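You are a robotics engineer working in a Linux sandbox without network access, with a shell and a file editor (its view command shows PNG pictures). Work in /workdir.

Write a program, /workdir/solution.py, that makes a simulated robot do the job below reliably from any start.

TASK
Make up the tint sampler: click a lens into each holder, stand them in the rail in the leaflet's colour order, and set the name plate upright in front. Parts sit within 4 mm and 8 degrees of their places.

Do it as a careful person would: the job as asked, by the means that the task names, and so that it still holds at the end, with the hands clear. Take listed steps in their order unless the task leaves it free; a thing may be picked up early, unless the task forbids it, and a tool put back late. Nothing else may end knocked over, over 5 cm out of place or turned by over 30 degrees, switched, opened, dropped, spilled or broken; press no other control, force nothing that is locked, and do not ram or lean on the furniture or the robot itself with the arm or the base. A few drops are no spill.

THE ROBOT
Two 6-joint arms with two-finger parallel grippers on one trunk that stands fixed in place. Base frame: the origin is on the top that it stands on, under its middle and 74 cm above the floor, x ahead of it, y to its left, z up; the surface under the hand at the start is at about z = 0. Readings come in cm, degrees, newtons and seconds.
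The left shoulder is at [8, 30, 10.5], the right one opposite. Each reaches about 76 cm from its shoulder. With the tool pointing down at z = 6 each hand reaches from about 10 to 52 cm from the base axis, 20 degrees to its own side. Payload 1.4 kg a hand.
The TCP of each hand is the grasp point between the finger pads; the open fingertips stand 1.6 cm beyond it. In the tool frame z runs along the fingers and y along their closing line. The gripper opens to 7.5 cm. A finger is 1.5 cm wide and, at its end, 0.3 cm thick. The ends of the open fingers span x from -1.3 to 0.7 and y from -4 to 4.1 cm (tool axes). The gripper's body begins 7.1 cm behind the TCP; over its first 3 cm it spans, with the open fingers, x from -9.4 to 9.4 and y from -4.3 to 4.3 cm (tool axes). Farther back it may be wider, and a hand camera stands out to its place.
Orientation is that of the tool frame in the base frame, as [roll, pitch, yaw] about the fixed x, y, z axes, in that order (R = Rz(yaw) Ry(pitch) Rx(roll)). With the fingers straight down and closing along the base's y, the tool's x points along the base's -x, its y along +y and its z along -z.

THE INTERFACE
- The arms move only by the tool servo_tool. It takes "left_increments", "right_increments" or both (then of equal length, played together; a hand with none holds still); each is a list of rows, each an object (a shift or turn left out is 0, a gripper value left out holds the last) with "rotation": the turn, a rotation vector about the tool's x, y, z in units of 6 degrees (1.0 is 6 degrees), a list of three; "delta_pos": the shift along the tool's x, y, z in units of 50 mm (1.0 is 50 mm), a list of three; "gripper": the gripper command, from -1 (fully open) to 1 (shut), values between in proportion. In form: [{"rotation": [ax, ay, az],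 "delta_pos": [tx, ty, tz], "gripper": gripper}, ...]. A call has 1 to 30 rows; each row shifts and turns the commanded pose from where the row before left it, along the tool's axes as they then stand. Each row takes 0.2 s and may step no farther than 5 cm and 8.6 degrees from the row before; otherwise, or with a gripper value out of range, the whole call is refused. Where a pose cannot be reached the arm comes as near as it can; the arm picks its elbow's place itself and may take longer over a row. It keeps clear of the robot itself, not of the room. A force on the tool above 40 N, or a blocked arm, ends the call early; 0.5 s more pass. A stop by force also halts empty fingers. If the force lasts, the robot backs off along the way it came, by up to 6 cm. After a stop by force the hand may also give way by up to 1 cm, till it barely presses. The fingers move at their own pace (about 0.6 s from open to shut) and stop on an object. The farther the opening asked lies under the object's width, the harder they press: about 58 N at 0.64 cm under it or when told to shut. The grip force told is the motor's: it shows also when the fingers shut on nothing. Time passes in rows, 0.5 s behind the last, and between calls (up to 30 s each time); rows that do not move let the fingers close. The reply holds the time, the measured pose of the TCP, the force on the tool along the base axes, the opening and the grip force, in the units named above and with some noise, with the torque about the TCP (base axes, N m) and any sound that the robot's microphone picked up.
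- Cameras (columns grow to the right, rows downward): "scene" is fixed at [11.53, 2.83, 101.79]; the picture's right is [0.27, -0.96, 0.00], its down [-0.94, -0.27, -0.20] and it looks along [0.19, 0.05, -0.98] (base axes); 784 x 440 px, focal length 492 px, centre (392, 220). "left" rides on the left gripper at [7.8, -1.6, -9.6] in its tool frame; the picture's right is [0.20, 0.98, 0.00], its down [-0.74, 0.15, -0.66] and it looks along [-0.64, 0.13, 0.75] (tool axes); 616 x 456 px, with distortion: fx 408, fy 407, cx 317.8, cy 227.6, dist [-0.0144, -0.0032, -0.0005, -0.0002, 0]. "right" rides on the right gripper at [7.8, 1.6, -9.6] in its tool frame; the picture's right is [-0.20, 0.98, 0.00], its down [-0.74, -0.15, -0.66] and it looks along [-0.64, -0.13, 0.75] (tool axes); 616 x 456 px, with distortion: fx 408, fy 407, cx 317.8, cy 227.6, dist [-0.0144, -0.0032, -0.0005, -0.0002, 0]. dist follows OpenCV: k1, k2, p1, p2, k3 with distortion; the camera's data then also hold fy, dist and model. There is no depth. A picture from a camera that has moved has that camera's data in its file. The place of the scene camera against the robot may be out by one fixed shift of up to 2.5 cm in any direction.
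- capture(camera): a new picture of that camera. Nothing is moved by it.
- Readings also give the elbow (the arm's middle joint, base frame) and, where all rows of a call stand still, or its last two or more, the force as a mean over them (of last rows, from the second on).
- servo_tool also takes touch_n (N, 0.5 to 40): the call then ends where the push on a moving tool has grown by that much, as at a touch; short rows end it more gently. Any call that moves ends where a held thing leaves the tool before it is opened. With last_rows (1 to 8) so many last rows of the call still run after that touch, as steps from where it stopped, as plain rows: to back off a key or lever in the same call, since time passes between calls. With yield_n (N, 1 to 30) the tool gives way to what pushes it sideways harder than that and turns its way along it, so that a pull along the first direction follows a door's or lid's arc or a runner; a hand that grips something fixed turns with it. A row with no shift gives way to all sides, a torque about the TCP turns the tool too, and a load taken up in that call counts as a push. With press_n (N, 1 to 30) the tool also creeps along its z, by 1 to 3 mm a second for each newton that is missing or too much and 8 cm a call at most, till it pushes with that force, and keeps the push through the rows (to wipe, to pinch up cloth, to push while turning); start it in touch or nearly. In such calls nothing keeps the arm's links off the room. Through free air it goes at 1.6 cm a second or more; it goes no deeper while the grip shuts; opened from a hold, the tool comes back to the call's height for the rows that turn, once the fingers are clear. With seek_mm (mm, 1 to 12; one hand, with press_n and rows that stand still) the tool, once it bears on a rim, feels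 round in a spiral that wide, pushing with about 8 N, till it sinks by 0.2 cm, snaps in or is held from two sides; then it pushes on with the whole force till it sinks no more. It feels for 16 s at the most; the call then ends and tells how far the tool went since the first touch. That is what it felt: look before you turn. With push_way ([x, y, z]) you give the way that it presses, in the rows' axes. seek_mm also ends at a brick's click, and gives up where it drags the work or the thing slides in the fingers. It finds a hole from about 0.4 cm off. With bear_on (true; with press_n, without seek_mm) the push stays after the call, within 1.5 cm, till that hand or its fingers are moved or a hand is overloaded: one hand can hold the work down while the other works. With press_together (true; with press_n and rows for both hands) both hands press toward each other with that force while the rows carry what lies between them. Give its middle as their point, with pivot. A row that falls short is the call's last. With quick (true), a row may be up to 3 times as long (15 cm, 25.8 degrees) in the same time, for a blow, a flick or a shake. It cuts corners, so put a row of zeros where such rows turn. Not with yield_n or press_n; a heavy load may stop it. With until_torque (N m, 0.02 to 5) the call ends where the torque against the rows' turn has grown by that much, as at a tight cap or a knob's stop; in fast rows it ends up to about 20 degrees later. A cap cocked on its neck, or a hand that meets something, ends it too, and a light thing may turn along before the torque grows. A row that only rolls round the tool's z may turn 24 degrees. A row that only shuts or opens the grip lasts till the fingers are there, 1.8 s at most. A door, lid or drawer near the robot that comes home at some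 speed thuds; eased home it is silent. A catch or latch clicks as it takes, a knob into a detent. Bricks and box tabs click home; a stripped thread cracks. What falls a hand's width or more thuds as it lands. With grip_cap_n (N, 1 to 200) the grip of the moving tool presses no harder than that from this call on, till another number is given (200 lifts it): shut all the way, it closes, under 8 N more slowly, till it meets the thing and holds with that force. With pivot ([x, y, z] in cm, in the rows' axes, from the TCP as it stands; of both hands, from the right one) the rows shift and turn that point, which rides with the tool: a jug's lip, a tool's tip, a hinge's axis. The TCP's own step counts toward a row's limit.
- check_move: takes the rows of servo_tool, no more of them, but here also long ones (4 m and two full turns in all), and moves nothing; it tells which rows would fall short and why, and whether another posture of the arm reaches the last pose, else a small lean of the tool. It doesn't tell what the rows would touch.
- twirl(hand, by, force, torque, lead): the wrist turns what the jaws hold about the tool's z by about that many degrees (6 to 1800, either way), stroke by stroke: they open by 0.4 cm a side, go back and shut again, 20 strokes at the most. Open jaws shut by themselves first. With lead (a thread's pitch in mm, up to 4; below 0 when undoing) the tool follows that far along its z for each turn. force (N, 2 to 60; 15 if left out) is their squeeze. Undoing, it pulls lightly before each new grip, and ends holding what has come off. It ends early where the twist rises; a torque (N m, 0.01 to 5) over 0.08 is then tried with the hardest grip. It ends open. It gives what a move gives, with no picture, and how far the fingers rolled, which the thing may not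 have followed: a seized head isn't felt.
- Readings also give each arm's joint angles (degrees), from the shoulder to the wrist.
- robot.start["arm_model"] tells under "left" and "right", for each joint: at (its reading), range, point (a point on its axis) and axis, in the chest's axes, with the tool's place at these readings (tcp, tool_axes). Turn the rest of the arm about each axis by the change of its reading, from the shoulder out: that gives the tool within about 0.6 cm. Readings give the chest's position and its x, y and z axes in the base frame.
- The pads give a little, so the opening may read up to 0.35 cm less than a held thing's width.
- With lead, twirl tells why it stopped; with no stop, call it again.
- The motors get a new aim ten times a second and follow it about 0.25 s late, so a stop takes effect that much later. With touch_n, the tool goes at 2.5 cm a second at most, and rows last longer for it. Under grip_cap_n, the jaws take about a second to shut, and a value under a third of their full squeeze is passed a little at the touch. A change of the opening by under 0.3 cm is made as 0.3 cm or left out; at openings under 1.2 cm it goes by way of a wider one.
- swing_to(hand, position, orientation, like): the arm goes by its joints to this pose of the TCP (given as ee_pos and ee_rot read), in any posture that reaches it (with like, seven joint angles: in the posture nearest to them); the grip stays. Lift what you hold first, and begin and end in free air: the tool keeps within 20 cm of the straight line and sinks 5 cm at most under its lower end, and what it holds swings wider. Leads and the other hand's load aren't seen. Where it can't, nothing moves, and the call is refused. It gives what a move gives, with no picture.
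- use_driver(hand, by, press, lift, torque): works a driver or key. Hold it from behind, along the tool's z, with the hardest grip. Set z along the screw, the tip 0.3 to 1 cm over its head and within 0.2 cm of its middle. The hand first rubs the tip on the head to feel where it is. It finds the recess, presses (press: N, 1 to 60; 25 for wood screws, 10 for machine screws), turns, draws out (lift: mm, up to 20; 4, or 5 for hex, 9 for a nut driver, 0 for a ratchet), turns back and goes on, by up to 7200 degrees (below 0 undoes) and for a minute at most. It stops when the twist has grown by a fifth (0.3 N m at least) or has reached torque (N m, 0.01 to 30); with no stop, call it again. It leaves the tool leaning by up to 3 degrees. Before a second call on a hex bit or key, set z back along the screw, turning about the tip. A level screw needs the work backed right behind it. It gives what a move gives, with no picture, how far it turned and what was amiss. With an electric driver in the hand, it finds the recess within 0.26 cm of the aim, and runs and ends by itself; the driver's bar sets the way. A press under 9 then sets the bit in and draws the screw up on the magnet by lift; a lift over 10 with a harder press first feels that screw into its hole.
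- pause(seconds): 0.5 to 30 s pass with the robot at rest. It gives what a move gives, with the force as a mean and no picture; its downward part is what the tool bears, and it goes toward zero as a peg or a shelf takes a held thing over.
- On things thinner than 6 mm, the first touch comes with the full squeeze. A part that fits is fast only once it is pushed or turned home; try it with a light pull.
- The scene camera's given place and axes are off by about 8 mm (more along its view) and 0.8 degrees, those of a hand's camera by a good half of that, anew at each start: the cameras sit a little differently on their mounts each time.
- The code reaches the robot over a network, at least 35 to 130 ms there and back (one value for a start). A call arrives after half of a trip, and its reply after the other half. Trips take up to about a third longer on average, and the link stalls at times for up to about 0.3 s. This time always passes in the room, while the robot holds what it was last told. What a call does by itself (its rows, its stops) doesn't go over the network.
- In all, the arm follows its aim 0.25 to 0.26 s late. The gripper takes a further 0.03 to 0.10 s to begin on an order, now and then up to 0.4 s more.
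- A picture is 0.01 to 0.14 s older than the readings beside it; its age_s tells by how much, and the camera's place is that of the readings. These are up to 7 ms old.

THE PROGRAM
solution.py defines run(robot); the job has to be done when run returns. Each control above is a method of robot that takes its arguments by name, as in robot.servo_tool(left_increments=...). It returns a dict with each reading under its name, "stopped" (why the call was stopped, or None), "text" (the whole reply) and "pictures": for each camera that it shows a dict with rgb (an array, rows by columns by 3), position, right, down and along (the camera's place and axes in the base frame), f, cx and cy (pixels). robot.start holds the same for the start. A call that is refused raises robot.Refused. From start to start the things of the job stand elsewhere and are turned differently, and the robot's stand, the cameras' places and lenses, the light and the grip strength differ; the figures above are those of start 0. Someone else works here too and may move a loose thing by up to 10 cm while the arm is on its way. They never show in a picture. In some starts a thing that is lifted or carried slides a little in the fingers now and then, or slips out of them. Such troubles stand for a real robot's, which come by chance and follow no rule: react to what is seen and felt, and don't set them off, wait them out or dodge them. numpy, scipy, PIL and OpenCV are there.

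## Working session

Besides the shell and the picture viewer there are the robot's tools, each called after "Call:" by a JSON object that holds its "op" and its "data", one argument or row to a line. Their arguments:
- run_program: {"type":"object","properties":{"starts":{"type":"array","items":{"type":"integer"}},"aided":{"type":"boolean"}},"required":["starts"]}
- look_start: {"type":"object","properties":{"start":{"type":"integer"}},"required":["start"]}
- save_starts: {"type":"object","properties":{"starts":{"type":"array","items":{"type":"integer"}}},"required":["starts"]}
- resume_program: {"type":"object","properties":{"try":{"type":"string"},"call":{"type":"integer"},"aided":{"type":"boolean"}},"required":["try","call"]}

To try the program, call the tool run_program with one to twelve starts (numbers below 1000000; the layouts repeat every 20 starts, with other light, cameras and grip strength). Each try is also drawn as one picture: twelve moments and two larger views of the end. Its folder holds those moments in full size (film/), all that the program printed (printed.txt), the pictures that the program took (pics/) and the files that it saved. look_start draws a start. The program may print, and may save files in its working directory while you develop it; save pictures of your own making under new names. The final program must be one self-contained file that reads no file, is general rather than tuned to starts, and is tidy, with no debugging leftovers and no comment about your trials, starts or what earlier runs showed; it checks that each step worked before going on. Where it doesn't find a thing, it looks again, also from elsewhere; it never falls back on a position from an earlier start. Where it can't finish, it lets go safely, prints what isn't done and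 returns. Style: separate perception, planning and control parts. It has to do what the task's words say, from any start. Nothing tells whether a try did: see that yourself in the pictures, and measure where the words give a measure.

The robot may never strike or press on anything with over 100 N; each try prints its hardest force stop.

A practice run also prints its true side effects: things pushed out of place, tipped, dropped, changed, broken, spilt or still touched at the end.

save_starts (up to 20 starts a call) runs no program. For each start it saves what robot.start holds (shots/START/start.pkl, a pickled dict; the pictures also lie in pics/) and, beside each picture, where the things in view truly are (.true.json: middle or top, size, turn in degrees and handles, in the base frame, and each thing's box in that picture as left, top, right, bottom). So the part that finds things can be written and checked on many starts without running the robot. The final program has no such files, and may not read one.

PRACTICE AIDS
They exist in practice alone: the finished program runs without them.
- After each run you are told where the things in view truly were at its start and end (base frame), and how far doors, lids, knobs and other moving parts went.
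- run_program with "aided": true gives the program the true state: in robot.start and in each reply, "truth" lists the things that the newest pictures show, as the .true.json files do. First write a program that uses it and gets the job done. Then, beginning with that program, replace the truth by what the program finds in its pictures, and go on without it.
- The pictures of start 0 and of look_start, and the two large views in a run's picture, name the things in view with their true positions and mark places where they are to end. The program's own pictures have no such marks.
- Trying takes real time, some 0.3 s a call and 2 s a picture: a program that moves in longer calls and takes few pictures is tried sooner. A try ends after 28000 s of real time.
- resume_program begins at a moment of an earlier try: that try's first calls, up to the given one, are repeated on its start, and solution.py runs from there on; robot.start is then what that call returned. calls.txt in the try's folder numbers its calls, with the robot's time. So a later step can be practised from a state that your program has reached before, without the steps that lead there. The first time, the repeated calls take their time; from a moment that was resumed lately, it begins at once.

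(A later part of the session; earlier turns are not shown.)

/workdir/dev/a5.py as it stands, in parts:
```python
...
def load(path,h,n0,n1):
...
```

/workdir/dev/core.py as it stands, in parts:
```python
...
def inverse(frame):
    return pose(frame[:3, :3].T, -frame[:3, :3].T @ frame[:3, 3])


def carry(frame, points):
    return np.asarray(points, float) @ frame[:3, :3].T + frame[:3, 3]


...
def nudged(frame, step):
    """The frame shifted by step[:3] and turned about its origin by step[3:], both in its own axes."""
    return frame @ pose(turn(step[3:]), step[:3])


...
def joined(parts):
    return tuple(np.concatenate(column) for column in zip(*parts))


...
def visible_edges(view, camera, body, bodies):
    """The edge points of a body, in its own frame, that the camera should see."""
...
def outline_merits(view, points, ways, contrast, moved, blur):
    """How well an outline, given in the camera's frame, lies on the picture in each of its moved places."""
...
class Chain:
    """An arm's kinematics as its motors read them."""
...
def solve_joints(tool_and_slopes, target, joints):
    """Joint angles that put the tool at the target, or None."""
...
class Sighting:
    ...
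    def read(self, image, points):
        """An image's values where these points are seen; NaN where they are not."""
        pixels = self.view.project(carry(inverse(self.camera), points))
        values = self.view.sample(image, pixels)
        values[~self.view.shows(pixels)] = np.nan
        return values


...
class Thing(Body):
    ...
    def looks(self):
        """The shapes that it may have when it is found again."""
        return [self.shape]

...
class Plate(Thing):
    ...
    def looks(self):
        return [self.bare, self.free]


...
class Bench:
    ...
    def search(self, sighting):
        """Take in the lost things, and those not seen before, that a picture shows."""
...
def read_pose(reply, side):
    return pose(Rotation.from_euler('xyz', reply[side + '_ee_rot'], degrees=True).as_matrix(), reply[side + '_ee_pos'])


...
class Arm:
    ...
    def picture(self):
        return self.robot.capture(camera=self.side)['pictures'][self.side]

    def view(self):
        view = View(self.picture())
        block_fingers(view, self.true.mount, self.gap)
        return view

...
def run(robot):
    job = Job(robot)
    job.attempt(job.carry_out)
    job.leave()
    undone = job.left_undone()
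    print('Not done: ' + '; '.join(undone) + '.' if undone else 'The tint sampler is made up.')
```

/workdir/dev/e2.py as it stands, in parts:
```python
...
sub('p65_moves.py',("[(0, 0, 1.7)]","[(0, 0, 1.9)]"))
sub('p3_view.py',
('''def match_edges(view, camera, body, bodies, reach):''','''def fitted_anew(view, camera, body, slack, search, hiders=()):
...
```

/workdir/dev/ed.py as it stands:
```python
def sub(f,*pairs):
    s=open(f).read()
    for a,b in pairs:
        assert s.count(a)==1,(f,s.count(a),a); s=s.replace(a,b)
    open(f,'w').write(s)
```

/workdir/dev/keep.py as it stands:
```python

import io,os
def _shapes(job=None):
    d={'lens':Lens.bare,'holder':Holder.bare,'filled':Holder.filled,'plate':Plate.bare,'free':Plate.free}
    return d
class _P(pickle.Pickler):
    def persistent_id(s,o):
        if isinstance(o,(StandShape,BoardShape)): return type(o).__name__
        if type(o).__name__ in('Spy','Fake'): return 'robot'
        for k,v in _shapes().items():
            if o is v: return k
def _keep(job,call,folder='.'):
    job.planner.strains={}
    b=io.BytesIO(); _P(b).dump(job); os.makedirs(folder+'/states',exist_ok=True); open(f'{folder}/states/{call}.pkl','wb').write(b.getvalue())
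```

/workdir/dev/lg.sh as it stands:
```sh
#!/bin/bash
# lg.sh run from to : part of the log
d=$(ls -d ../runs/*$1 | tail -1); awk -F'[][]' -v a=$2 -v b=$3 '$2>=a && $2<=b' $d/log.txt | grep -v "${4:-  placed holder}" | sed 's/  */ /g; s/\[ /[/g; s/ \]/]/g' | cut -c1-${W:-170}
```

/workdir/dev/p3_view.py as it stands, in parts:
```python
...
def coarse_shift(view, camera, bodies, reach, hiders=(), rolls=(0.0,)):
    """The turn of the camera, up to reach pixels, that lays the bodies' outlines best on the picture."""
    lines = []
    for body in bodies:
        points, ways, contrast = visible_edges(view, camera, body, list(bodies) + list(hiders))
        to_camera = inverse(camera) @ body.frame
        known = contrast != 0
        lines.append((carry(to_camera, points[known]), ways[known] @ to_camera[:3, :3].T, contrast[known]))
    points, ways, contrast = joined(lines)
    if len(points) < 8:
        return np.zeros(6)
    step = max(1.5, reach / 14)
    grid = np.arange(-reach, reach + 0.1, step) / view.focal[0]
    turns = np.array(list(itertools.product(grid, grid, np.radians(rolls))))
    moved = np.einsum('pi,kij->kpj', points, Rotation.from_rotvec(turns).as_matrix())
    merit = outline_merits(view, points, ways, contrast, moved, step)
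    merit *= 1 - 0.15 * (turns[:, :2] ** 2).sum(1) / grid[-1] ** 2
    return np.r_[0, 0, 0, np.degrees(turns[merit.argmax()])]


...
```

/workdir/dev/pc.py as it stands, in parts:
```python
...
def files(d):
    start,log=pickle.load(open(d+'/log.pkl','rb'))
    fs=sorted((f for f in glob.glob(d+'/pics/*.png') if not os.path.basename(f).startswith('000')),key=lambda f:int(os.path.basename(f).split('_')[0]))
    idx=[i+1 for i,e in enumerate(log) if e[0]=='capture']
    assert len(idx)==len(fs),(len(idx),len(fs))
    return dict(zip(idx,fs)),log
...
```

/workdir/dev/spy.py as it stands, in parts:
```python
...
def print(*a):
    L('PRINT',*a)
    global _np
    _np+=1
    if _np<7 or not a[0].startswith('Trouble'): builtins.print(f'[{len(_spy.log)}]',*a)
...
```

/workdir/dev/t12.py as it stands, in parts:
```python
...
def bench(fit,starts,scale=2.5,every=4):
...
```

```bash
cd /workdir/dev && export OMP_NUM_THREADS=1 OPENBLAS_NUM_THREADS=1 && cat > t13.py <<'EOF'
import sys,t12,core as S,numpy as np,itertools
from core import *
def coarse_all(view, camera, bodies, reach, hiders=(), rolls=(0.0,)):
    lines = []
    for body in bodies:
        points, ways, contrast = visible_edges(view, camera, body, list(bodies) + list(hiders))
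        to_camera = inverse(camera) @ body.frame
        lines.append((carry(to_camera, points), ways @ to_camera[:3, :3].T, contrast))
    points, ways, contrast = joined(lines)
    if len(points) < 8:
        return np.zeros(6)
    step = max(1.5, reach / 14)
    grid = np.arange(-reach, reach + 0.1, step) / view.focal[0]
    turns = np.array(list(itertools.product(grid, grid, np.radians(rolls))))
    moved = np.einsum('pi,kij->kpj', points, Rotation.from_rotvec(turns).as_matrix())
    merit = outline_merits(view, points, ways, contrast, moved, step)
    merit *= 1 - 0.15 * (turns[:, :2] ** 2).sum(1) / grid[-1] ** 2
    return np.r_[0, 0, 0, np.degrees(turns[merit.argmax()])]
if sys.argv[1]=='all': S.coarse_shift=coarse_all
t12.bench(S.fit_camera,[212,213,216,219,223,229],float(sys.argv[2]),8)
EOF
(python3 t13.py old 4 > o1.txt &  python3 t13.py all 4 > o2.txt; wait; cat o1.txt o2.txt)
```

```text
[(('board', 'ok'), 30), (('rail', 'WRONG'), 1), (('rail', 'none'), 9), (('rail', 'ok'), 86)] 67s
[(212, 314, 'none'), (213, 281, 'none'), (213, 281, 'none'), (213, 340, 'none'), (213, 368, 3.0), (216, 265, 'none'), (219, 282, 'none'), (219, 360, 'none'), (229, 313, 'none'), (229, 313, 'none')]
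[(('board', 'ok'), 30), (('rail', 'ok'), 96)] 82s
[]
```

```bash
cd /workdir/dev && export OMP_NUM_THREADS=1 OPENBLAS_NUM_THREADS=1 && cat > t14.py <<'EOF'
import sys,glob,pickle,numpy as np,pc,core as S,re,itertools,time
from core import *
src=open('t13.py').read().split("if sys.argv")[0].split('from core import *')[1]; exec(src)
old=S.coarse_shift
np.set_printoptions(precision=2,suppress=True,linewidth=200)
# real first looks, by replaying the logged calls
import replay
EOF
cat replay.py; (python3 t13.py all 7 > o2.txt; cat o2.txt)
```

```text
import sys,glob,pickle,os,pc
d=glob.glob('../runs/*'+sys.argv[1])[-1]; F,log=pc.files(d); start,_=pickle.load(open(d+'/log.pkl','rb'))
import core; src=open('keep.py').read().replace("job.planner.strains={}","st=job.planner.strains; job.planner.strains={}").replace(".write(b.getvalue())",".write(b.getvalue()); job.planner.strains=st")
core.pickle=pickle; exec(src,core.__dict__)
class Fake:
    class Refused(Exception): pass
    def __init__(s): s.start=start; s.n=0
    def capture(s,camera):
        s.n+=1; assert log[s.n-1][0]=='capture',s.n
        return {'pictures':{camera:pc.picture(F,log,s.n)}}
    def servo_tool(s,**k):
        s.n+=1; assert log[s.n-1][0]=='servo_tool' and [len(v) for v in k.values()]==[len(v) for v in log[s.n-1][1].values()],s.n
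        return log[s.n-1][2]
f=Fake(); ns=core.Job.next_step
def ns2(s):
    core._keep(s,f.n,d)
    if f.n>int(sys.argv[2]): sys.exit()
    return ns(s)
core.Job.next_step=ns2; core.run(f)
[(('board', 'WRONG'), 1), (('board', 'ok'), 29), (('rail', 'WRONG'), 2), (('rail', 'none'), 7), (('rail', 'ok'), 87)] 77s
[(212, 314, 'none'), (213, 281, 'none'), (213, 340, 'none'), (213, 431, 'none'), (213, 431, 6.5), (213, 560, 8.0), (216, 256, 2.8), (216, 408, 'none'), (219, 282, 'none'), (229, 313, 'none')]
```

```bash
cd /workdir/dev && export OMP_NUM_THREADS=1 OPENBLAS_NUM_THREADS=1 && cat > t14.py <<'EOF'
import sys,glob,pickle,numpy as np,pc,core,itertools,time
from core import *
exec(open('t13.py').read().split("if sys.argv")[0].split('from core import *')[1])
np.set_printoptions(precision=2,suppress=True,linewidth=200)
old=core.coarse_shift; fl=core.fit_landmarks
class Stop(Exception): pass
def both(view,camera,bodies):
    global cnt
    rng=np.random.default_rng(cnt); out=[]
    a=fl(view,camera,bodies)
    for k in range(3):
        c=camera if k==0 else nudged(camera,rng.normal(size=6)*[1,1,.5,1.5,1.5,1.5])
        row=[]
        for f in (old,coarse_all):
            core.coarse_shift=f; b=fl(view,c,bodies); row.append('%.2f/%.1f'%(b[0],np.linalg.norm((a[2]-b[2])[:3,3])))
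        out.append(' '.join(row))
    core.coarse_shift=old; print(n,' | '.join(out),flush=True); cnt+=1
    if cnt==2: raise Stop
    return a
core.fit_landmarks=both
for n in sys.argv[1:]:
    d=glob.glob('../runs/024_start'+n)[-1]; F,log=pc.files(d); start,_=pickle.load(open(d+'/log.pkl','rb')); cnt=0
    class Fake:
        class Refused(Exception): pass
        def __init__(s): s.start=start; s.n=0
        def capture(s,camera):
            s.n+=1; return {'pictures':{camera:pc.picture(F,log,s.n)}}
        def servo_tool(s,**k):
            s.n+=1; return log[s.n-1][2]
    try: core.run(Fake())
    except Stop: pass
EOF
(python3 t14.py 212 213 214 215 216 217 > o1.txt & python3 t14.py 218 219 223 225 227 229 > o2.txt; wait; cat o1.txt o2.txt)
```

```text
212 0.95/0.0 0.95/0.0 | 0.95/0.0 0.95/0.0 | 0.95/0.0 0.95/0.0
212 0.97/0.0 0.97/0.0 | 0.97/0.0 0.97/0.0 | 0.97/0.0 0.97/0.0
213 0.93/0.0 0.93/0.0 | 0.94/0.0 0.94/0.0 | 0.94/0.0 0.94/0.0
213 0.94/0.0 0.94/0.0 | 0.94/0.0 0.94/0.0 | 0.94/0.0 0.94/0.0
214 0.83/0.0 0.83/0.0 | 0.83/0.0 0.83/0.0 | 0.83/0.0 0.83/0.0
214 0.85/0.0 0.84/0.0 | 0.85/0.0 0.85/0.0 | 0.84/0.0 0.84/0.0
215 0.93/0.0 0.92/0.0 | 0.92/0.0 0.93/0.0 | 0.92/0.0 0.93/0.0
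215 0.87/0.0 0.87/0.0 | 0.87/0.0 0.87/0.0 | 0.87/0.0 0.87/0.0
216 0.95/0.0 0.95/0.0 | 0.95/0.0 0.95/0.0 | 0.95/0.0 0.95/0.0
216 0.90/0.0 0.89/0.0 | 0.90/0.0 0.90/0.0 | 0.89/0.0 0.89/0.0
217 0.97/0.0 0.97/0.0 | 0.97/0.0 0.97/0.0 | 0.97/0.0 0.97/0.0
217 0.99/0.0 0.99/0.0 | 0.99/0.0 0.99/0.0 | 0.99/0.0 0.98/0.0
218 0.97/0.0 0.97/0.0 | 0.97/0.0 0.97/0.0 | 0.97/0.0 0.97/0.0
218 0.95/0.0 0.95/0.0 | 0.95/0.0 0.95/0.0 | 0.95/0.0 0.95/0.0
219 0.95/0.0 0.95/0.0 | 0.95/0.0 0.96/0.0 | 0.95/0.0 0.96/0.0
219 0.95/0.0 0.95/0.0 | 0.95/0.0 0.95/0.0 | 0.95/0.0 0.94/0.0
223 0.86/0.0 0.86/0.0 | 0.87/0.0 0.89/0.0 | 0.86/0.0 0.86/0.0
223 0.97/0.0 0.97/0.0 | 0.98/0.0 0.97/0.0 | 0.97/0.0 0.97/0.0
225 0.96/0.0 0.96/0.0 | 0.96/0.0 0.96/0.0 | 0.68/2.6 0.96/0.0
225 0.95/0.0 0.95/0.0 | 0.95/0.0 0.95/0.0 | 0.95/0.0 0.95/0.0
227 0.96/0.0 0.96/0.0 | 0.96/0.0 0.96/0.0 | 0.96/0.0 0.96/0.0
227 0.97/0.0 0.97/0.0 | 0.97/0.0 0.97/0.0 | 0.97/0.0 0.97/0.0
229 0.97/0.0 0.97/0.0 | 0.97/0.0 0.97/0.0 | 0.97/0.0 0.97/0.0
229 0.94/0.0 0.94/0.0 | 0.94/0.0 0.95/0.0 | 0.94/0.0 0.94/0.0
```

```bash
cd /workdir/dev && python3 - <<'EOF'
from ed import sub
sub('p3_view.py',("""        known = contrast != 0
        lines.append((carry(to_camera, points[known]), ways[known] @ to_camera[:3, :3].T, contrast[known]))
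""","""        lines.append((carry(to_camera, points), ways @ to_camera[:3, :3].T, contrast))
"""))
EOF
./lg.sh 024_start229 478 580 | cut -c1-175
```

```text
[484] settled 0.1 from [-0.01 0.08 0.17] in 12 to 2.5
[485] look right [-0. -0.02 -0.01 0.05 -0.02 0.04] stand [0.08 0.01] 0.14 0.0 1
[485] confirmed holder5@[-12.22 -25.19 0.9]/-2 1.0 78 [1. 0.29 0.7]
[497] settled 0.1 from [0.02 0.08 0.16] in 12 to 2.4
[498] look right [-0. -0. -0.02 0.02 -0.01 -0.02] stand [0.08 0.01] 0.14 0.0 1
[498] confirmed holder5@[-12.24 -25.2 0.9]/-2 0.99 77 [0.99 0.29 0.7]
[498] PRINT Trouble: the right arm does not come to rest in its place.
[498] RECOVER
[501] PICK_UP holder5@[-12.24 -25.2 0.9]/-2 move(right 0.6 pitch -10)
[503] look right [-0.01 -0.02 0.03 0.07 0.01 -0.01] stand [0.08 0.01] 0.14 0.5 2
[503] confirmed holder5@[-12.18 -25.18 0.9]/-2 0.91 82 [1.11 0.4 0.79]
[505] settled 0.3 from [-0.02 -0.03 -0.63] in 1 to 0.5
[518] settled 0.1 from [0.13 0.12 0.14] in 12 to 1.8
[519] look right [0.05 -0.02 -0.03 0.07 0.08 0.04] stand [0.08 0.01] 0.14 0.0 1
[519] confirmed holder5@[-12.23 -25.21 0.9]/-2 1.0 78 [1.02 0.31 0.69]
[531] settled 0.1 from [0.08 0.03 0.15] in 12 to 2.3
[532] look right [-0. -0. -0.03 0. -0.03 -0.01] stand [0.08 0.01] 0.14 0.0 1
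[532] confirmed holder5@[-12.25 -25.2 0.9]/-2 1.0 78 [1. 0.29 0.71]
[544] settled 0.1 from [0.09 0.06 0.17] in 12 to 2.6
[545] look right [0.01 -0. -0.01 0.01 0.01 -0.02] stand [0.08 0.01] 0.14 0.0 1
[545] confirmed holder5@[-12.24 -25.22 0.9]/-2 1.0 78 [1.02 0.3 0.71]
[557] settled 0.1 from [0.07 0.06 0.16] in 12 to 2.1
[558] look right [0. -0.01 -0.02 0.05 -0. -0.01] stand [0.08 0.01] 0.14 0.0 1
[558] confirmed holder5@[-12.25 -25.22 0.9]/-2 1.0 78 [1.01 0.29 0.7]
[561] INSERT right [5.25 -11.57 9.09]/0
[563] look right [-0.06 0.15 -0.03 -0.34 -0.1 -0.2] load [0.01 -0.01 0.01 0.01 0. 0.21] 0.98 1.29 stand [0.07 -0.03] 0.07 0.91 99
[564] foot [3.14 -0.25 1.17] err [0.5 -0.24 0.81 0.39 1.3 0.09] F [-2.66 0.52 -1.57]
[567] PRINT Trouble: something holds the right arm off its place.
[567] RECOVER
[569] foot [2.75 -0.03 2.27] err [0.3 0.08 0.56 0.09 1.17 -0.07] F [-0.14 -0.69 -1.36]
[570] PICK_UP holder5@[-12.25 -25.22 0.9]/-2 move(right 0.0 pitch -)
[570] INSERT right [5.22 -11.63 9.09]/0
[572] look right [-0.11 -0.07 0.02 0.16 -0.21 0.09] load [0. -0. 0. -0.01 -0.01 -0.08] 0.95 1.29 stand [-0.02 0.01] 0.02 0.84 76
[573] foot [3.74 -0.08 1.54] err [-0.01 -0.09 0.31 0.04 0.65 0.09] F [-2.57 0.16 -1.15]
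[574] settled 0.3 from [0.01 0.09 -0.31] in 1 to 0.9
[575] foot [2.53 -0.12 0.22] err [1.02 -0.1 0.56 0.14 0.9 -0.24] F [0.19 -0.12 1.1]
[576] settled 0.3 from [-1.01 0.1 -0.58] in 1 to 0.8
```

```bash
cd /workdir/dev && export OMP_NUM_THREADS=1 OPENBLAS_NUM_THREADS=1 && cat tr.py | head -40; ./lg.sh 024_start229 425 478 | cut -c1-150
```

```text
import pickle,sys,numpy as np
start,log=pickle.load(open(sys.argv[1]+'/log.pkl','rb')); key=sys.argv[2]; last=None
for i,(n,k,o) in enumerate(log[:int(sys.argv[3]) if len(sys.argv)>3 else None]):
    for t in o.get('truth',[]) if n=='capture' else []:
        if key in t['name']:
            s={a:b for a,b in t.items() if a not in('name','box','size','handles')}
            if s!=last: print(i+1,s); last=s
[425] look left [-0.09 0.01 -0.03 -0.01 -0.16 -0.07] load [0.02 0.01 0. -0.06 -0.03 -0.03] 0.98 1.29 stand [0.07 0.] 0.14 0.9 73
[426] foot [3.88 -0.08 1.84] err [-0.05 -0.08 -0.07 0.33 -0.02 -0.13] F [-2.5 1.97 -0.97]
[427] foot [3.41 0.01 0.42] err [0.26 -0.01 0.12 0.3 0.43 0.14] F [-0.25 -0.12 1.08]
[429] settled 0.05 from [0.09 0.01 -0.03] in 2 to 0.8
[430] look left [0.06 0.03 0.02 -0.05 0.11 0.04] load [0. 0. 0. -0.02 -0.06 -0.03] 0.98 1.29 stand [0.07 0.] 0.14 0.72 29
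[433] settled 0.12 from [0.56 -0.06 -0.02] in 3 to 0.6
[434] foot [1.87 0.09 0.05] err [0.26 0.08 0.24 -0.29 0.37 -0.03] F [2.55 -2.28 0.43]
[435] foot [1.56 0.07 -0.13] err [0.06 0. -0.14 -0.15 0.16 0.69] F [-2.31 -0.2 7.16]
[436] foot [0.07 -0.01 -0.05] err [-0.04 -0.01 -0.25 0.13 -0.27 -0.19] F [0.93 -1.64 1.16]
[437] press 4 force [2.02 0.81 3.98] off [-0.27 0.03 -0.23] 
[437] short 0.03
[439] let go holder0@[4.93 17.44 8.99]/-0 [-0.24 0.03 0.1 -0.16 -0.74 -0.15]
[441] slot search holder0@[5.32 17.47 9.05]/0 False [0.07 0.05 -0.13 -0. 0.21 -0.07] 0.96 54
[441] look left [-0.01 -0.01 -0.01 0. -0.02 0.04] stand [0.08 0.01] 0.14 0.86 87
[441] PICK_UP holder5@[-12.06 -25.2 0.9]/-2 move(right 0.6 pitch -10)
[441] PARK left
[444] look right [-0.02 -0.06 -0.06 0.12 -0.13 0.26] stand [0.08 0.01] 0.14 0.0 5
[444] confirmed holder5@[-12.16 -25.13 0.9]/-2 0.93 84 [1.13 0.45 0.83]
[458] settled 0.1 from [0.22 0.11 0.2] in 12 to 3.5
[459] look right [0.07 -0.03 0.01 0.09 0.12 0.08] stand [0.08 0.01] 0.14 1.0 1
[459] confirmed holder5@[-12.16 -25.16 0.9]/-2 0.9 79 [1.03 0.31 0.72]
[471] settled 0.1 from [-0.02 0.08 0.2] in 12 to 2.5
[472] look right [0.02 -0.02 -0.02 0.07 0.01 0.04] stand [0.08 0.01] 0.14 0.0 0
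[472] confirmed holder5@[-12.2 -25.18 0.9]/-2 1.0 79 [1. 0.3 0.7]
```

```bash
cd /workdir/dev && export OMP_NUM_THREADS=1 OPENBLAS_NUM_THREADS=1 && cat > jt.py <<'EOF'
"""jt.py run side from to: joint readings and forces per call"""
import pickle,sys,glob,numpy as np
np.set_printoptions(precision=2,suppress=True,linewidth=200)
d=glob.glob('../runs/*'+sys.argv[1])[-1]; side=sys.argv[2]
start,log=pickle.load(open(d+'/log.pkl','rb'))
for i in range(int(sys.argv[3]),int(sys.argv[4])+1):
    n,k,o=log[i-1]
    if n=='capture': print(i,'cap'); continue
    rows=k.get(side+'_increments',[])
    print(i,len(rows),np.array(o[side+'_joint angles']),np.array(o[side+'_ee_pos']),np.array(o.get(side+'_mean force',o[side+'_force'])).round(1))
EOF
python3 jt.py 024_start229 right 444 472; python3 pc.py 024_start229 -o 444 459 498 558
```

```text
444 cap
445 7 [-22.6   0.3   0.  126.9  59.   90.  -18.9] [ 22.6  -38.44   3.43] [0.2 0.7 1. ]
446 6 [-22.7   1.    0.  128.8  56.   90.1 -18.4] [ 22.57 -38.48   2.36] [0.8 1.2 4. ]
447 3 [-22.6   1.6   0.  128.3  56.5  90.1 -18.4] [ 22.56 -38.45   2.36] [-1.3  1.2  4.4]
448 3 [-22.6   1.5   0.  128.3  56.6  90.1 -18.8] [ 22.53 -38.46   2.4 ] [ 3.3 -1.   5.5]
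449 3 [-22.7   1.2   0.  128.6  56.4  90.2 -18.3] [ 22.52 -38.45   2.39] [ 3.4 -1.5  6. ]
450 3 [-22.6   0.9   0.  128.8  56.2  90.2 -18.3] [ 22.51 -38.45   2.42] [ 3.3 -0.6  5.2]
451 3 [-22.6   1.2   0.  128.7  56.4  90.1 -18.6] [ 22.44 -38.39   2.37] [0.  1.2 4.4]
452 3 [-22.6   1.5   0.  128.5  56.6  90.2 -18.1] [ 22.45 -38.41   2.36] [-0.9  1.6  3.9]
453 3 [-22.7   1.5   0.  128.4  56.8  90.2 -18.8] [ 22.41 -38.46   2.42] [-0.3  1.2  0.4]
454 3 [-22.7   1.5   0.  128.5  56.6  90.2 -18.6] [ 22.41 -38.44   2.38] [0.5 0.5 4.7]
455 2 [-22.6   1.5   0.  128.4  56.7  90.1 -18.6] [ 22.46 -38.4    2.4 ] [2.1 0.1 3.9]
456 3 [-22.5   1.2   0.  128.7  56.6  90.2 -18.6] [ 22.41 -38.39   2.4 ] [ 4.  -0.7  7.4]
457 3 [-22.4   1.7   0.  128.4  56.7  90.2 -18.5] [ 22.43 -38.38   2.35] [-0.3  0.9  6.1]
458 3 [-22.7   0.6   0.  129.   56.1  90.2 -18.7] [ 22.43 -38.44   2.41] [ 2.6 -0.7  6. ]
459 cap
460 3 [-22.4   0.8   0.  129.1  56.2  90.2 -18.5] [ 22.42 -38.36   2.37] [ 0.4 -0.1  6.4]
461 3 [-22.4   0.8   0.  129.1  56.2  90.3 -18.5] [ 22.41 -38.35   2.35] [-0.7 -0.2  7.3]
462 2 [-22.3   0.9   0.  128.9  56.3  90.2 -18.6] [ 22.43 -38.31   2.38] [1.5 1.  5.3]
463 3 [-22.3   1.2   0.  128.8  56.4  90.3 -18.6] [ 22.4  -38.31   2.35] [-0.2 -0.6  6.2]
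464 2 [-22.2   1.6   0.  128.4  56.8  90.2 -18.6] [ 22.46 -38.3    2.38] [ 1.9 -1.1  5.7]
465 3 [-22.1   1.5   0.  128.5  56.5  90.4 -18.1] [ 22.49 -38.3    2.32] [-1.3 -1.1  5.9]
466 3 [-22.5   2.1   0.  128.1  57.1  90.2 -18.4] [ 22.44 -38.4    2.39] [2.2 1.2 5.8]
467 3 [-22.5   0.8   0.  129.   56.2  90.2 -19. ] [ 22.42 -38.43   2.4 ] [ 3.9 -0.5  6.4]
468 3 [-22.7   1.8   0.  128.3  56.8  90.1 -18.4] [ 22.43 -38.38   2.35] [-0.2  0.4  7.8]
469 3 [-22.8   1.8   0.  128.2  56.8  90.  -18.5] [ 22.46 -38.48   2.37] [1.7 1.8 4.4]
470 3 [-22.3   1.7   0.  128.4  56.9  90.2 -18.4] [ 22.42 -38.32   2.38] [ 3.2 -1.1  7.6]
471 3 [-22.4   1.1   0.  128.9  56.3  90.1 -19.1] [ 22.44 -38.36   2.35] [-1.3  0.8  6.1]
472 cap
```

View /workdir/dev/m1.png

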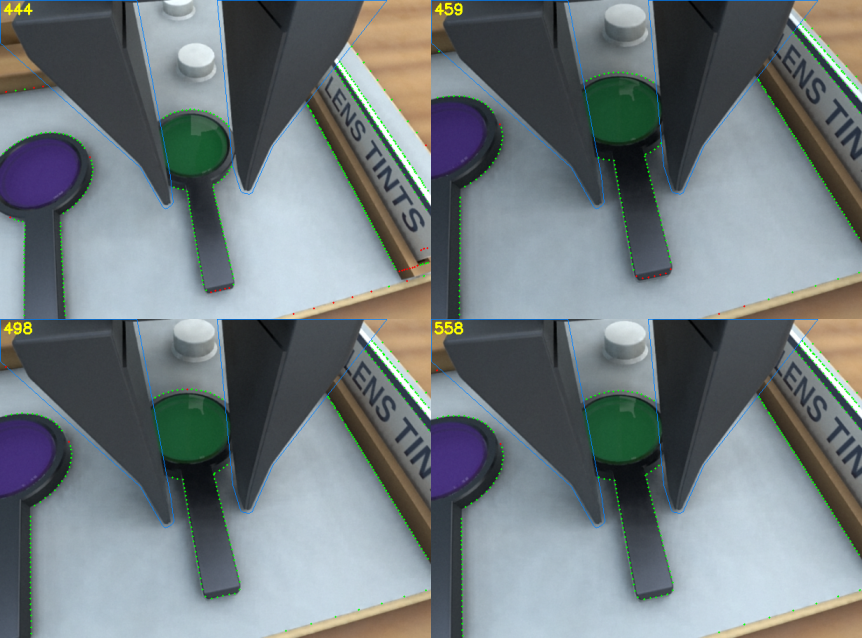

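```bash
cd /workdir/dev && export OMP_NUM_THREADS=1 OPENBLAS_NUM_THREADS=1 && python3 - <<'EOF'
import pickle,numpy as np,core as S,glob,re
np.set_printoptions(precision=2,suppress=True,linewidth=200)
start,log=pickle.load(open('../runs/024_start229/log.pkl','rb'))
for c in (444,459,472,498,503,558):
    print(c,[(t['name'],{k:v for k,v in t.items() if k in('middle','top','turn')}) for t in log[c-1][2].get('truth',[]) if 'holder' in t['name']][:3])
# settle statistics at the grip by pitch
import collections
T=collections.defaultdict(list)
for d in sorted(glob.glob('../runs/024_*')):
    cur=None
    for l in open(d+'/log.txt'):
        m=re.search(r'PICK_UP (holder|lens|name plate).*move\((\w+) [\d.]+ pitch (\S+)\)',l)
        if m: cur=(m[1],m[3]); T[cur].append([d[-3:],0,0]); 
        elif re.search(r'INSERT|LAY_IN|SET_DOWN|RECOVER',l): cur=None
        m=re.search(r'settled 0.1 from .* in (\d+) to ([\d.]+)',l)
        if m and cur: T[cur][-1][1]+=int(m[1]); T[cur][-1][2]=float(m[2])
for k,v in sorted(T.items()): print(k,len(v),[x for x in v if x[1]>=10])
EOF
```

```text
444 [('black lens holder', {}), ('black lens holder', {}), ('black lens holder', {})]
459 [('black lens holder', {}), ('black lens holder', {}), ('black lens holder', {})]
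472 [('black lens holder', {}), ('black lens holder', {}), ('black lens holder', {})]
498 [('black lens holder', {}), ('black lens holder', {}), ('black lens holder', {})]
503 [('black lens holder', {}), ('black lens holder', {}), ('black lens holder', {})]
558 [('black lens holder', {}), ('black lens holder', {}), ('black lens holder', {})]
('holder', '-') 31 []
('holder', '-10') 17 [['213', 48, 2.6], ['215', 24, 1.3], ['218', 48, 1.3], ['218', 48, 2.3], ['219', 48, 2.6], ['219', 48, 1.9], ['223', 48, 2.1], ['225', 48, 1.3], ['227', 48, 1.6], ['229', 48, 2.4], ['229', 48, 2.1], ['229', 48, 2.8], ['229', 48, 2.9], ['229', 24, 2.0]]
('holder', '-20') 2 [['225', 24, 1.1]]
('holder', '0') 74 []
('holder', '10') 1 [['212', 12, 0.8]]
('holder', '20') 1 []
('lens', '0') 76 [['212', 12, 1.0]]
('lens', '10') 8 [['214', 10, 0.6]]
('name plate', '0') 8 []
('name plate', '10') 4 []
('name plate', '20') 1 []
```

```bash
cd /workdir/dev && export OMP_NUM_THREADS=1 OPENBLAS_NUM_THREADS=1 && cat > t15.py <<'EOF'
import pickle,numpy as np,core as S,glob,re,collections
np.set_printoptions(precision=2,suppress=True,linewidth=200)
T=collections.defaultdict(list)
for d in sorted(glob.glob('../runs/024_*')):
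    start,log=pickle.load(open(d+'/log.pkl','rb')); R=pickle.load(open(d+'/looks.pkl','rb'))
    for r in R:
        if r['load'] is not None or not 2.9<r['gap']<3.5: continue
        t=r['tool']; pad=S.carry(t,S.PAD_OUTLINE); low=pad[:,2].min()-0.9
        if low>0.6: continue
        pitch=np.degrees(np.arcsin(-t[2,0]))
        o=log[r['call']-2][2]; F=np.array(o.get(r['side']+'_mean force',o[r['side']+'_force']))
        h=min((x for x in r['things'] if x[0]=='holder'),key=lambda x:np.linalg.norm(S.carry(x[1],[-3.8,0,0])-t[:3,3]))
        rel=S.inverse(h[1])@t
        T[int(round(pitch/10))*10,bool(rel[0,0]<0)].append((low,F[2],int(d[-3:]),pitch,rel[0,3]))
for k,v in sorted(T.items()):
    v=np.array(v); print(k,len(v),'low',np.percentile(v[:,0],[10,50,90]),'Fz',np.percentile(v[:,1],[10,50,90]),'x',np.median(v[:,4]).round(2))
    if k[0]<0:
        for s in np.unique(v[:,2]): w=v[v[:,2]==s]; print('    ',int(s),len(w),np.median(w,0))
EOF
python3 t15.py
```

```text
(-20, True) 3 low [0.19 0.21 0.21] Fz [-0.38 -0.3   0.58] x -3.93
     225 3 [  0.21  -0.3  225.   -19.71  -3.93]
(-10, True) 53 low [0.21 0.26 0.29] Fz [ 3.22  6.6  11.  ] x -3.82
     213 4 [  0.28   4.95 213.   -10.13  -3.87]
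     215 2 [  0.24   3.55 215.   -10.15  -3.96]
     218 8 [  0.25   4.9  218.    -9.97  -3.7 ]
     219 8 [  0.27   7.8  219.   -10.27  -3.88]
     223 4 [  0.27   6.4  223.   -10.23  -3.83]
     225 4 [  0.23   4.08 225.   -10.41  -3.89]
     227 4 [  0.24   4.76 227.   -10.1   -3.71]
     229 19 [  0.27   8.4  229.   -10.15  -3.83]
(0, False) 4 low [0.06 0.07 0.07] Fz [-0.02  0.45  0.85] x -3.63
(0, True) 74 low [0.06 0.11 0.17] Fz [-0.97  0.2   1.21] x -3.9
(10, True) 2 low [0.08 0.12 0.16] Fz [-0.46 -0.3  -0.14] x -3.91
(20, True) 1 low [0.22 0.22 0.22] Fz [-1.1 -1.1 -1.1] x -4.04
```

```bash
cd /workdir/dev && ./lg.sh 024_start219 604 700 | cut -c1-150 | grep -v "RECOVER\|PICK_UP"
```

```text
[605] settled 0.1 from [-0.17 0.11 0.1] in 12 to 1.9
[606] look right [0.04 -0.01 -0.01 0.04 0.07 0.] stand [0.11 -0.04] -0.05 0.5 2
[606] confirmed holder1@[-11.88 -25.21 0.9]/-2 0.75 80 [-0.12 0.4 1.6]
[609] INSERT right [5.26 11.56 9.09]/-0
[612] look right [0. 0.02 -0.04 -0.06 0.01 -0.02] load [-0.01 -0.01 -0. 0.03 0. 0.22] 0.87 1.29 stand [0.13 -0.02] -0.05 0.89 142
[616] PRINT Trouble: something holds the right arm off its place.
[619] INSERT right [5.28 11.57 9.09]/-0
[621] look right [0.06 0.01 0.01 -0. 0.09 -0.13] load [0. 0. -0. -0. -0. -0.06] 0.79 1.29 stand [0.12 -0.03] -0.02 0.86 116
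[622] foot [4.1 0.76 1.53] err [-0.32 0.65 0.19 -1.24 -0.37 0.88] F [-3.33 -4.33 -2.19]
[623] settled 0.3 from [0.31 -0.65 -0.21] in 1 to 0.7
[625] settled 0.3 from [0.64 -1.33 -0.47] in 1 to 0.9
[630] settled 0.05 from [0.21 -0.12 -0.1] in 5 to 0.9
[631] look right [0.01 -0.03 0.01 0.05 0.03 -0.01] load [-0. 0. -0. -0.01 0.03 -0.04] 0.82 1.29 stand [0.12 -0.03] -0.01 0.88 60
[634] settled 0.12 from [0.6 -0.01 0.05] in 3 to 1.9
[635] foot [3.17 1.46 -0.41] err [-1.06 1.21 0.37 -2.64 -2.54 2.25] F [3.26 4.32 1.28]
[636] foot [2.97 1.36 -0.43] err [-1.27 1.13 -0.2 -2.58 -2.51 1.98] F [2.04 1.37 2.26]
[637] foot [3.46 0.2 0.75] err [-0.11 0.18 -0.32 -0.54 -0.09 0.1] F [-2.99 -3.83 -1.82]
[637] PRINT Trouble: the holder does not go into its slot.
[639] foot [3.26 0.4 3.04] err [0.16 0.21 0.19 0.33 0.19 0.11] F [0.73 0.15 -1.44]
[640] INSERT right [5.26 11.57 9.09]/-0
[642] look right [0.06 0.03 0.01 -0.04 0.08 -0.1] load [-0. 0. -0. 0.01 0.01 0.02] 0.9 1.29 stand [0.12 -0.04] 0.06 0.89 122
[647] settled 0.3 from [0.41 0.19 0.44] in 4 to 0.4
[655] settled 0.3 from [0.81 -1.07 -0.21] in 7 to 1.0
[663] settled 0.05 from [0.6 -0.07 0.45] in 8 to 0.7
[664] look right [-0.01 -0.02 -0.03 0.02 0. 0.] load [-0. 0. -0. -0.01 0.03 -0.03] 0.9 1.29 stand [0.12 -0.04] 0.06 0.89 53
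[667] settled 0.12 from [0.61 0.03 0.1] in 3 to 0.8
[668] foot [3.14 0.9 -0.51] err [-1.04 0.74 0.47 -1.4 -2.6 1.72] F [3.35 3.79 1.22]
[669] foot [3.03 0.87 -0.48] err [-1.33 0.69 -0.18 -1.82 -2.8 1.75] F [3.6 2.63 2.84]
[670] foot [2.95 -0.11 0.37] err [0.32 -0.07 0.16 0.21 0.38 -0.45] F [-3.49 -4.17 -1.95]
[670] PRINT Trouble: the holder does not go into its slot.
[672] foot [2.51 -0.07 2.56] err [0.37 0.09 0.35 0.78 0.34 -0.16] F [0.02 -0.64 -2.07]
[673] INSERT right [5.24 11.57 9.09]/0
[675] look right [0.07 0.04 0.03 -0.06 0.1 -0.1] load [0. 0. -0. 0.01 0.01 0.06] 0.85 1.29 stand [0.11 -0.03] 0.11 0.93 150
[676] foot [3.49 0.15 1.77] err [0.29 0.19 0.1 0.41 0.27 -0.37] F [-3.21 -4.46 -1.87]
[677] foot [4.27 0.71 0.16] err [-0.62 0.6 0.2 -1.24 -1.41 0.97] F [0.84 1.72 1.33]
[678] settled 0.3 from [0.6 -0.61 -0.23] in 1 to 0.3
[690] settled 0.05 from [0.23 -0.05 0.1] in 12 to 12.8
[691] look right [-0.02 0.01 -0.02 -0.04 -0.03 0.01] load [-0. 0. -0. -0. 0.04 -0.06] 0.87 1.29 stand [0.11 -0.03] 0.11 0.91 46
```

```bash
cd /workdir/dev && ./lg.sh 024_start218 640 720 | cut -c1-150 | grep -v "RECOVER"
```

```text
[640] look right [-0.02 0.01 0.03 -0.11 -0.01 0.05] stand [0.08 -0.01] -0.03 1.0 13
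[640] confirmed name plateNone@[-14.81 -34.47 0.9]/-0 0.86 248 
[643] INSERT right [-3.92 -0.01 2.5]/90
[645] look right [-0.16 0.13 -0.02 -0.16 -0.14 -0.26] load [0. 0. 0. 0.52 0.02 0.19] 0.86 0.21 stand [0.01 -0.05] -0.09 0.89 180
[646] foot [0.08 -0.04 2.03] err [-0.07 -0.03 -0.12 0.39 -0.26 -0.2] F [2.59 1.95 0.24]
[658] settled 0.05 from [0.07 0.04 0.71] in 12 to 1.4
[659] look right [0.14 -0.02 -0.01 0.01 0.19 0.11] load [0.01 0.01 0. 0.13 0.01 0.03] 0.89 0.21 stand [-0.03 0.04] -0.08 0.85 179
[660] settled 0.05 from [-0.22 0.07 0.01] in 1 to 0.9
[661] look right [-0.02 -0.04 -0.01 0.11 -0.06 0.01] load [0. 0.01 -0. 0.04 0.01 0.03] 0.93 0.21 stand [-0.06 0.01] -0.03 0.85 185
[664] settled 0.05 from [0.07 0.09 -0.04] in 3 to 1.0
[665] look right [0. 0.04 -0. -0.06 0.01 0.01] load [-0. 0. -0. 0. -0.01 0.05] 0.91 0.21 stand [0.01 0.02] -0.02 0.84 154
[667] settled 0.05 from [-0.04 -0.07 -0.02] in 2 to 0.8
[668] look right [0.01 -0.01 -0. 0.02 0.03 -0.] load [0. 0. -0. -0.02 0. 0.03] 0.91 0.21 stand [-0.03 0.04] -0.06 0.84 185
[671] settled 0.12 from [-0.04 0.03 0.53] in 3 to 1.2
[672] foot [0.23 -0.08 0.82] err [-0.2 -0.08 -0.5 0.05 -0.48 -0.01] F [0.73 -0.54 8.23]
[673] foot [0.18 -0.06 0.59] err [-0.15 -0.06 -0.57 0.11 -0.43 -0.07] F [0.91 -0.31 9.36]
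[674] press 4 force [-0.18 -1.14 8.04] off [0. 0.2 -0.07] 
[675] press 7 force [-0.41 -1.85 8.7] off [-0.11 0.29 -0.15] 
[675] short 0.61
[677] let go name plateNone@[-4.14 0.33 2.93]/90 [0.29 0.11 0.43 0.44 -0.79 0.09]
[679] slot search name plateNone@[-4.14 0.33 2.93]/90 True [0.28 0.1 0.43 0.44 -0.79 0.03] 0.86 248
[679] look right [0.03 -0.01 0.02 -0.01 0.05 0.09] stand [-0.05 0.05] -0.0 0.79 280 LOST name plateNone@[-4.14 0.33 2.93]/90
[681] slot search name plateNone@[-4.01 0.42 2.93]/89 False [0.38 0.03 0.43 1.76 -4.35 -0.5] 1.0 162
[681] look right [0.1 0.03 -0.03 -0.08 0.2 -0.06] stand [0.02 0.04] 0.03 0.79 402
[681] placed name plateNone@[-4.01 0.42 2.93]/89 [0.38 0.03 0.43 1.76 -4.35 -0.5] 1.0 162
[681] PRINT Trouble: the name plate is not seen to be home.
[683] PICK_UP name plateNone@[-4.01 0.42 2.93]/89 move(right 0.6 pitch 0)
[685] look right [-0.01 0.01 -0.04 0.03 -0.01 -0.05] stand [-0.03 0.03] -0.01 0.93 350
[685] placed name plateNone@[-4.04 0.41 2.95]/90 [0.38 0.01 0.45 0.3 -4.68 -0.05] 0.99 88
[685] confirmed name plateNone@[-4.04 0.41 2.95]/90 0.99 88 [0.38 0.01 0.45 0.3 -4.68 -0.05] 
[689] settled 0.1 from [-0.05 -0.01 -0.14] in 2 to 0.5
[690] look right [0.03 -0.02 0.01 0.01 0.03 0.04] stand [-0.03 0.06] 0.01 0.84 297
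[690] placed name plateNone@[-4.04 0.45 2.97]/90 [0.39 0.01 0.47 0.07 -4.85 -0.04] 0.95 99
[690] confirmed name plateNone@[-4.04 0.45 2.97]/90 0.95 99 [0.39 0.01 0.47 0.07 -4.85 -0.04] 
[693] foot [0.06 -0.05 3.4] err [0.08 0.01 0.05 -0.21 0.18 0.] F [-0.1 0.42 -1.92]
[693] INSERT right [-3.98 0.04 2.5]/90
[695] look right [-0.03 0. -0.02 0.03 -0.06 -0.02] load [-0. -0.01 0. 0.29 0. 0.19] 0.86 0.21 stand [-0.03 0.04] -0.0 0.93 198
[696] foot [-0.09 0.05 1.88] err [0.07 0.11 0.01 0.19 0.03 0.1] F [2.77 2.14 0.52]
[703] settled 0.05 from [-0.07 -0.11 0.59] in 7 to 0.3
[704] look right [0.01 0.02 0.01 -0.05 0.03 -0.03] load [-0. 0. -0. 0.06 -0.03 -0.01] 0.9 0.21 stand [-0.03 0.06] -0.04 0.85 182
[707] settled 0.12 from [-0.03 -0.01 0.54] in 3 to 1.5
[708] foot [-0.02 -0.09 0.39] err [-0. -0.03 -0.09 0.18 0.03 0.05] F [2.74 2.25 0.37]
[709] foot [-0.02 -0.07 -0.09] err [0.01 -0.01 0.09 0.06 -0.03 -0.05] F [-0.79 -0.61 1.93]
[710] press 4 force [-0.22 -0.63 5.36] off [-0.01 -0.01 -0.15] 
[710] short -0.04
[712] let go name plateNone@[-3.99 0.04 2.35]/90 [-0.02 -0.04 -0.15 0.01 -0.01 0.03]
[714] slot search name plateNone@[-3.99 0.04 2.35]/90 True [0.01 -0.04 -0.15 0.01 -0.01 0.02] 0.95 99
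[714] look right [-0.04 0.02 0.02 -0.04 -0.05 0.01] stand [-0.02 0.02] -0.03 0.83 272 LOST name plateNone@[-3.99 0.04 2.35]/90
[716] slot search name plateNone@[-4.02 -0.04 2.45]/89 False [-0.06 0.05 -0.05 1.95 0.62 -0.57] 1.0 159
[716] look right [0.07 0.01 -0.02 -0.03 0.14 -0.04] stand [0.02 0.02] 0.0 0.85 393
[716] placed name plateNone@[-4.02 -0.04 2.45]/89 [-0.06 0.05 -0.05 1.95 0.62 -0.57] 1.0 159
[718] look right [0. 0.02 -0.03 -0.04 -0.03 -0.03] stand [0.02 -0.] 0.01 0.93 315
[718] placed name plateNone@[-4.02 -0.06 2.42]/89 [-0.05 0.04 -0.08 2.29 0.64 -0.61] 1.0 159
[720] look right [-0.01 -0.01 -0. 0.02 -0.04 -0.01] stand [0.03 0.02] 0.03 0.99 144
[720] placed name plateNone@[-4. -0.06 2.42]/89 [-0.07 0.03 -0.08 2.57 0.44 -0.58] 0.99 89
```

```bash
cd /workdir/dev && export OMP_NUM_THREADS=1 OPENBLAS_NUM_THREADS=1 && cat > aims.py <<'EOF'
"""aims.py run side from to: commanded against measured joints, by integrating the rows"""
import pickle,sys,glob,numpy as np,core as S
np.set_printoptions(precision=2,suppress=True,linewidth=200)
d=glob.glob('../runs/*'+sys.argv[1])[-1]; side=sys.argv[2]
start,log=pickle.load(open(d+'/log.pkl','rb')); ch=S.Chain(start,side); cmd=S.read_pose(start,side); prev=ch.home
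for i,(n,k,o) in enumerate(log,1):
    if n=='capture' or side+'_increments' not in k: continue
    for r in k[side+'_increments']: cmd=S.nudged(cmd,np.r_[np.array(r.get('delta_pos',[0,0,0]))*5,np.array(r.get('rotation',[0,0,0]))*6])
    q=np.array(o[side+'_joint angles'])[ch.moving]
    if int(sys.argv[3])<=i<=int(sys.argv[4]):
        q=S.solve_joints(ch.tool_and_slopes,S.read_pose(o,side),q); a=S.solve_joints(ch.tool_and_slopes,cmd,q)
        print(i,len(k[side+'_increments']),'q',q.round(1),'moved',q-prev,'lead',a-q,np.array(o.get(side+'_mean force',o[side+'_force'])).round(0))
    prev=q
    if o.get('stopped'): cmd=S.read_pose(o,side)
EOF
python3 aims.py 024_start219 right 610 640
```

```text
610 30 q [ 58.2  36.   66.5  55.1 116.9  53.8] moved [ 54.38  34.82 -57.32  -9.3   27.36  46.78] lead [-0.29  1.45 -1.43  0.85 -0.84 -1.1 ] [-2. -4.  0.]
611 4 q [ 55.4  39.7  61.   55.7 116.1  52.1] moved [-2.74  3.66 -5.48  0.64 -0.78 -1.71] lead [-0.29  1.34 -1.46  0.51 -0.4  -0.54] [-3. -4. -2.]
613 11 q [ 52.5  45.6  45.6  62.1 116.7  48.9] moved [ -2.97   5.93 -15.42   6.39   0.63  -3.18] lead [-0.46  0.89 -0.02 -0.08  0.98 -0.56] [-3. -4. -2.]
614 3 q [ 52.5  45.5  45.5  64.1 116.6  48.8] moved [ 0.02 -0.13 -0.13  1.94 -0.1  -0.04] lead [-0.13 -0.73  0.39 -0.33 -0.11 -0.09] [-2. -3. -2.]
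615 3 q [ 52.7  45.5  44.1  64.6 116.7  48.9] moved [ 0.16  0.05 -1.35  0.51  0.09  0.06] lead [-0.26  0.54 -0.29 -0.06 -0.3  -0.19] [-2. -4. -2.]
616 3 q [ 52.7  45.6  45.7  64.9 116.7  48.9] moved [ 0.03  0.07  1.55  0.34 -0.   -0.  ] lead [-0.14  0.53  0.85 -0.06 -0.21 -0.12] [0. 1. 1.]
617 2 q [ 52.7  45.5  45.8  64.8 116.6  48.8] moved [ 0.   -0.09  0.18 -0.14 -0.04 -0.1 ] lead [-0.14  0.61  0.67  0.08 -0.17 -0.02] [0. 1. 1.]
618 6 q [ 53.8  45.6  43.6  65.5 116.8  49.6] moved [ 1.1   0.09 -2.25  0.72  0.19  0.76] lead [ 0.1  -1.7   1.22 -0.8   0.83  0.41] [-1. -2. -2.]
619 2 q [ 53.8  45.5  43.6  65.5 116.8  49.5] moved [-0.01 -0.06  0.01 -0.04 -0.07 -0.05] lead [ 0.12 -1.64  1.21 -0.77  0.9   0.46] [-1. -2. -2.]
620 6 q [ 56.1  40.5  59.8  54.1 117.3  52.3] moved [  2.3   -5.05  16.26 -11.35   0.5    2.81] lead [ 0.21 -2.36  2.13 -1.24  0.63  0.51] [2. 4. 1.]
622 11 q [ 52.5  45.   46.2  63.9 116.3  49.1] moved [ -3.57   4.46 -13.61   9.75  -1.    -3.27] lead [-0.5   0.72  0.35 -0.29  0.02 -0.69] [-3. -4. -2.]
623 3 q [ 52.5  44.8  46.6  64.9 116.4  48.8] moved [ 0.05 -0.13  0.38  1.06  0.17 -0.24] lead [-0.19 -0.02  0.59  0.25  1.04  0.15] [2. 2. 1.]
624 6 q [ 52.2  44.9  49.4  57.8 116.9  48. ] moved [-0.39  0.09  2.8  -7.17  0.46 -0.82] lead [-0.78  1.13  0.46 -0.89  0.88 -0.56] [0. 1. 1.]
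625 3 q [ 52.3  44.8  49.6  61.3 117.6  48.6] moved [ 0.14 -0.17  0.18  3.54  0.7   0.56] lead [-0.28  0.02 -1.2   0.79  0.95 -0.65] [-1. -2. -2.]
626 3 q [ 52.4  44.9  49.4  61.8 116.7  48.1] moved [ 0.08  0.13 -0.16  0.48 -0.87 -0.43] lead [-0.22 -0.27  0.76 -0.13 -0.71  0.34] [ 0. -1.  0.]
627 2 q [ 52.4  44.9  49.2  61.  117.5  49. ] moved [ 0.04 -0.   -0.23 -0.75  0.77  0.84] lead [-0.18 -0.14  0.83 -2.16 -0.64 -0.93] [-0. -1. -1.]
628 3 q [ 52.4  44.8  49.3  62.3 116.7  48.3] moved [ 0.04 -0.04  0.12  1.26 -0.76 -0.61] lead [-0.18 -0.1   0.49 -0.24  0.89 -0.66] [-2. -2. -1.]
629 3 q [ 52.4  44.9  49.3  58.9 117.6  48.4] moved [-0.09  0.06 -0.05 -3.4   0.91  0.  ] lead [-0.05 -0.2   0.66  0.47 -0.78 -0.09] [ 0.  0. -1.]
630 3 q [ 52.3  44.8  49.5  61.8 117.   48.3] moved [-0.01 -0.13  0.25  2.94 -0.64 -0.09] lead [-0.13 -0.02  0.36  0.13 -0.66  0.01] [ 0.  0. -0.]
632 3 q [ 52.6  44.7  51.3  61.  117.2  48.9] moved [ 0.24 -0.1   1.81 -0.83  0.16  0.68] lead [-0.38 -0.04  0.41 -2.02 -0.01  0.54] [2. 1. 1.]
633 3 q [ 52.6  44.8  51.   60.7 116.8  48. ] moved [ 0.01  0.09 -0.38 -0.28 -0.34 -1.  ] lead [-0.15 -1.79  0.77 -2.56 -1.33 -0.2 ] [2. 3. 0.]
634 3 q [ 52.6  43.8  51.2  61.  116.1  48.7] moved [ 0.06 -0.91  0.24  0.26 -0.69  0.77] lead [-0.2   0.51  0.14  0.43 -0.86  0.59] [-0.  0.  0.]
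635 7 q [ 53.   42.6  55.7  53.8 117.1  49.3] moved [ 0.32 -1.19  4.52 -7.17  0.98  0.55] lead [ 0.36 -1.31  0.43 -0.64  0.9   0.32] [3. 4. 1.]
636 10 q [ 53.   42.3  56.6  53.3 117.2  49.1] moved [ 0.08 -0.33  0.9  -0.45  0.05 -0.2 ] lead [ 0.12  0.65  1.45  3.71 -0.4  -0.59] [2. 1. 2.]
637 9 q [ 52.2  44.4  49.4  61.9 116.4  48.2] moved [-0.84  2.09 -7.21  8.53 -0.78 -0.88] lead [-0.62  0.97 -0.32  0.1  -0.65 -0.43] [-3. -4. -2.]
638 2 q [ 52.2  44.3  49.6  61.7 116.3  48.1] moved [-0.03 -0.11  0.2  -0.19 -0.08 -0.07] lead [-0.59  1.07 -0.52  0.29 -0.58 -0.36] [-3. -4. -2.]
639 8 q [ 54.3  43.   48.1  65.7 117.2  50.3] moved [ 2.1  -1.26 -1.54  4.05  0.93  2.2 ] lead [ 0.03 -2.51  0.82 -0.69  0.79  0.09] [ 1.  0. -1.]
640 2 q [ 54.3  43.1  48.   65.8 117.2  50.3] moved [-0.    0.02 -0.07  0.06 -0.   -0.  ] lead [ 0.03 -2.53  0.89 -0.74  0.79  0.09] [ 1.  0. -1.]
```

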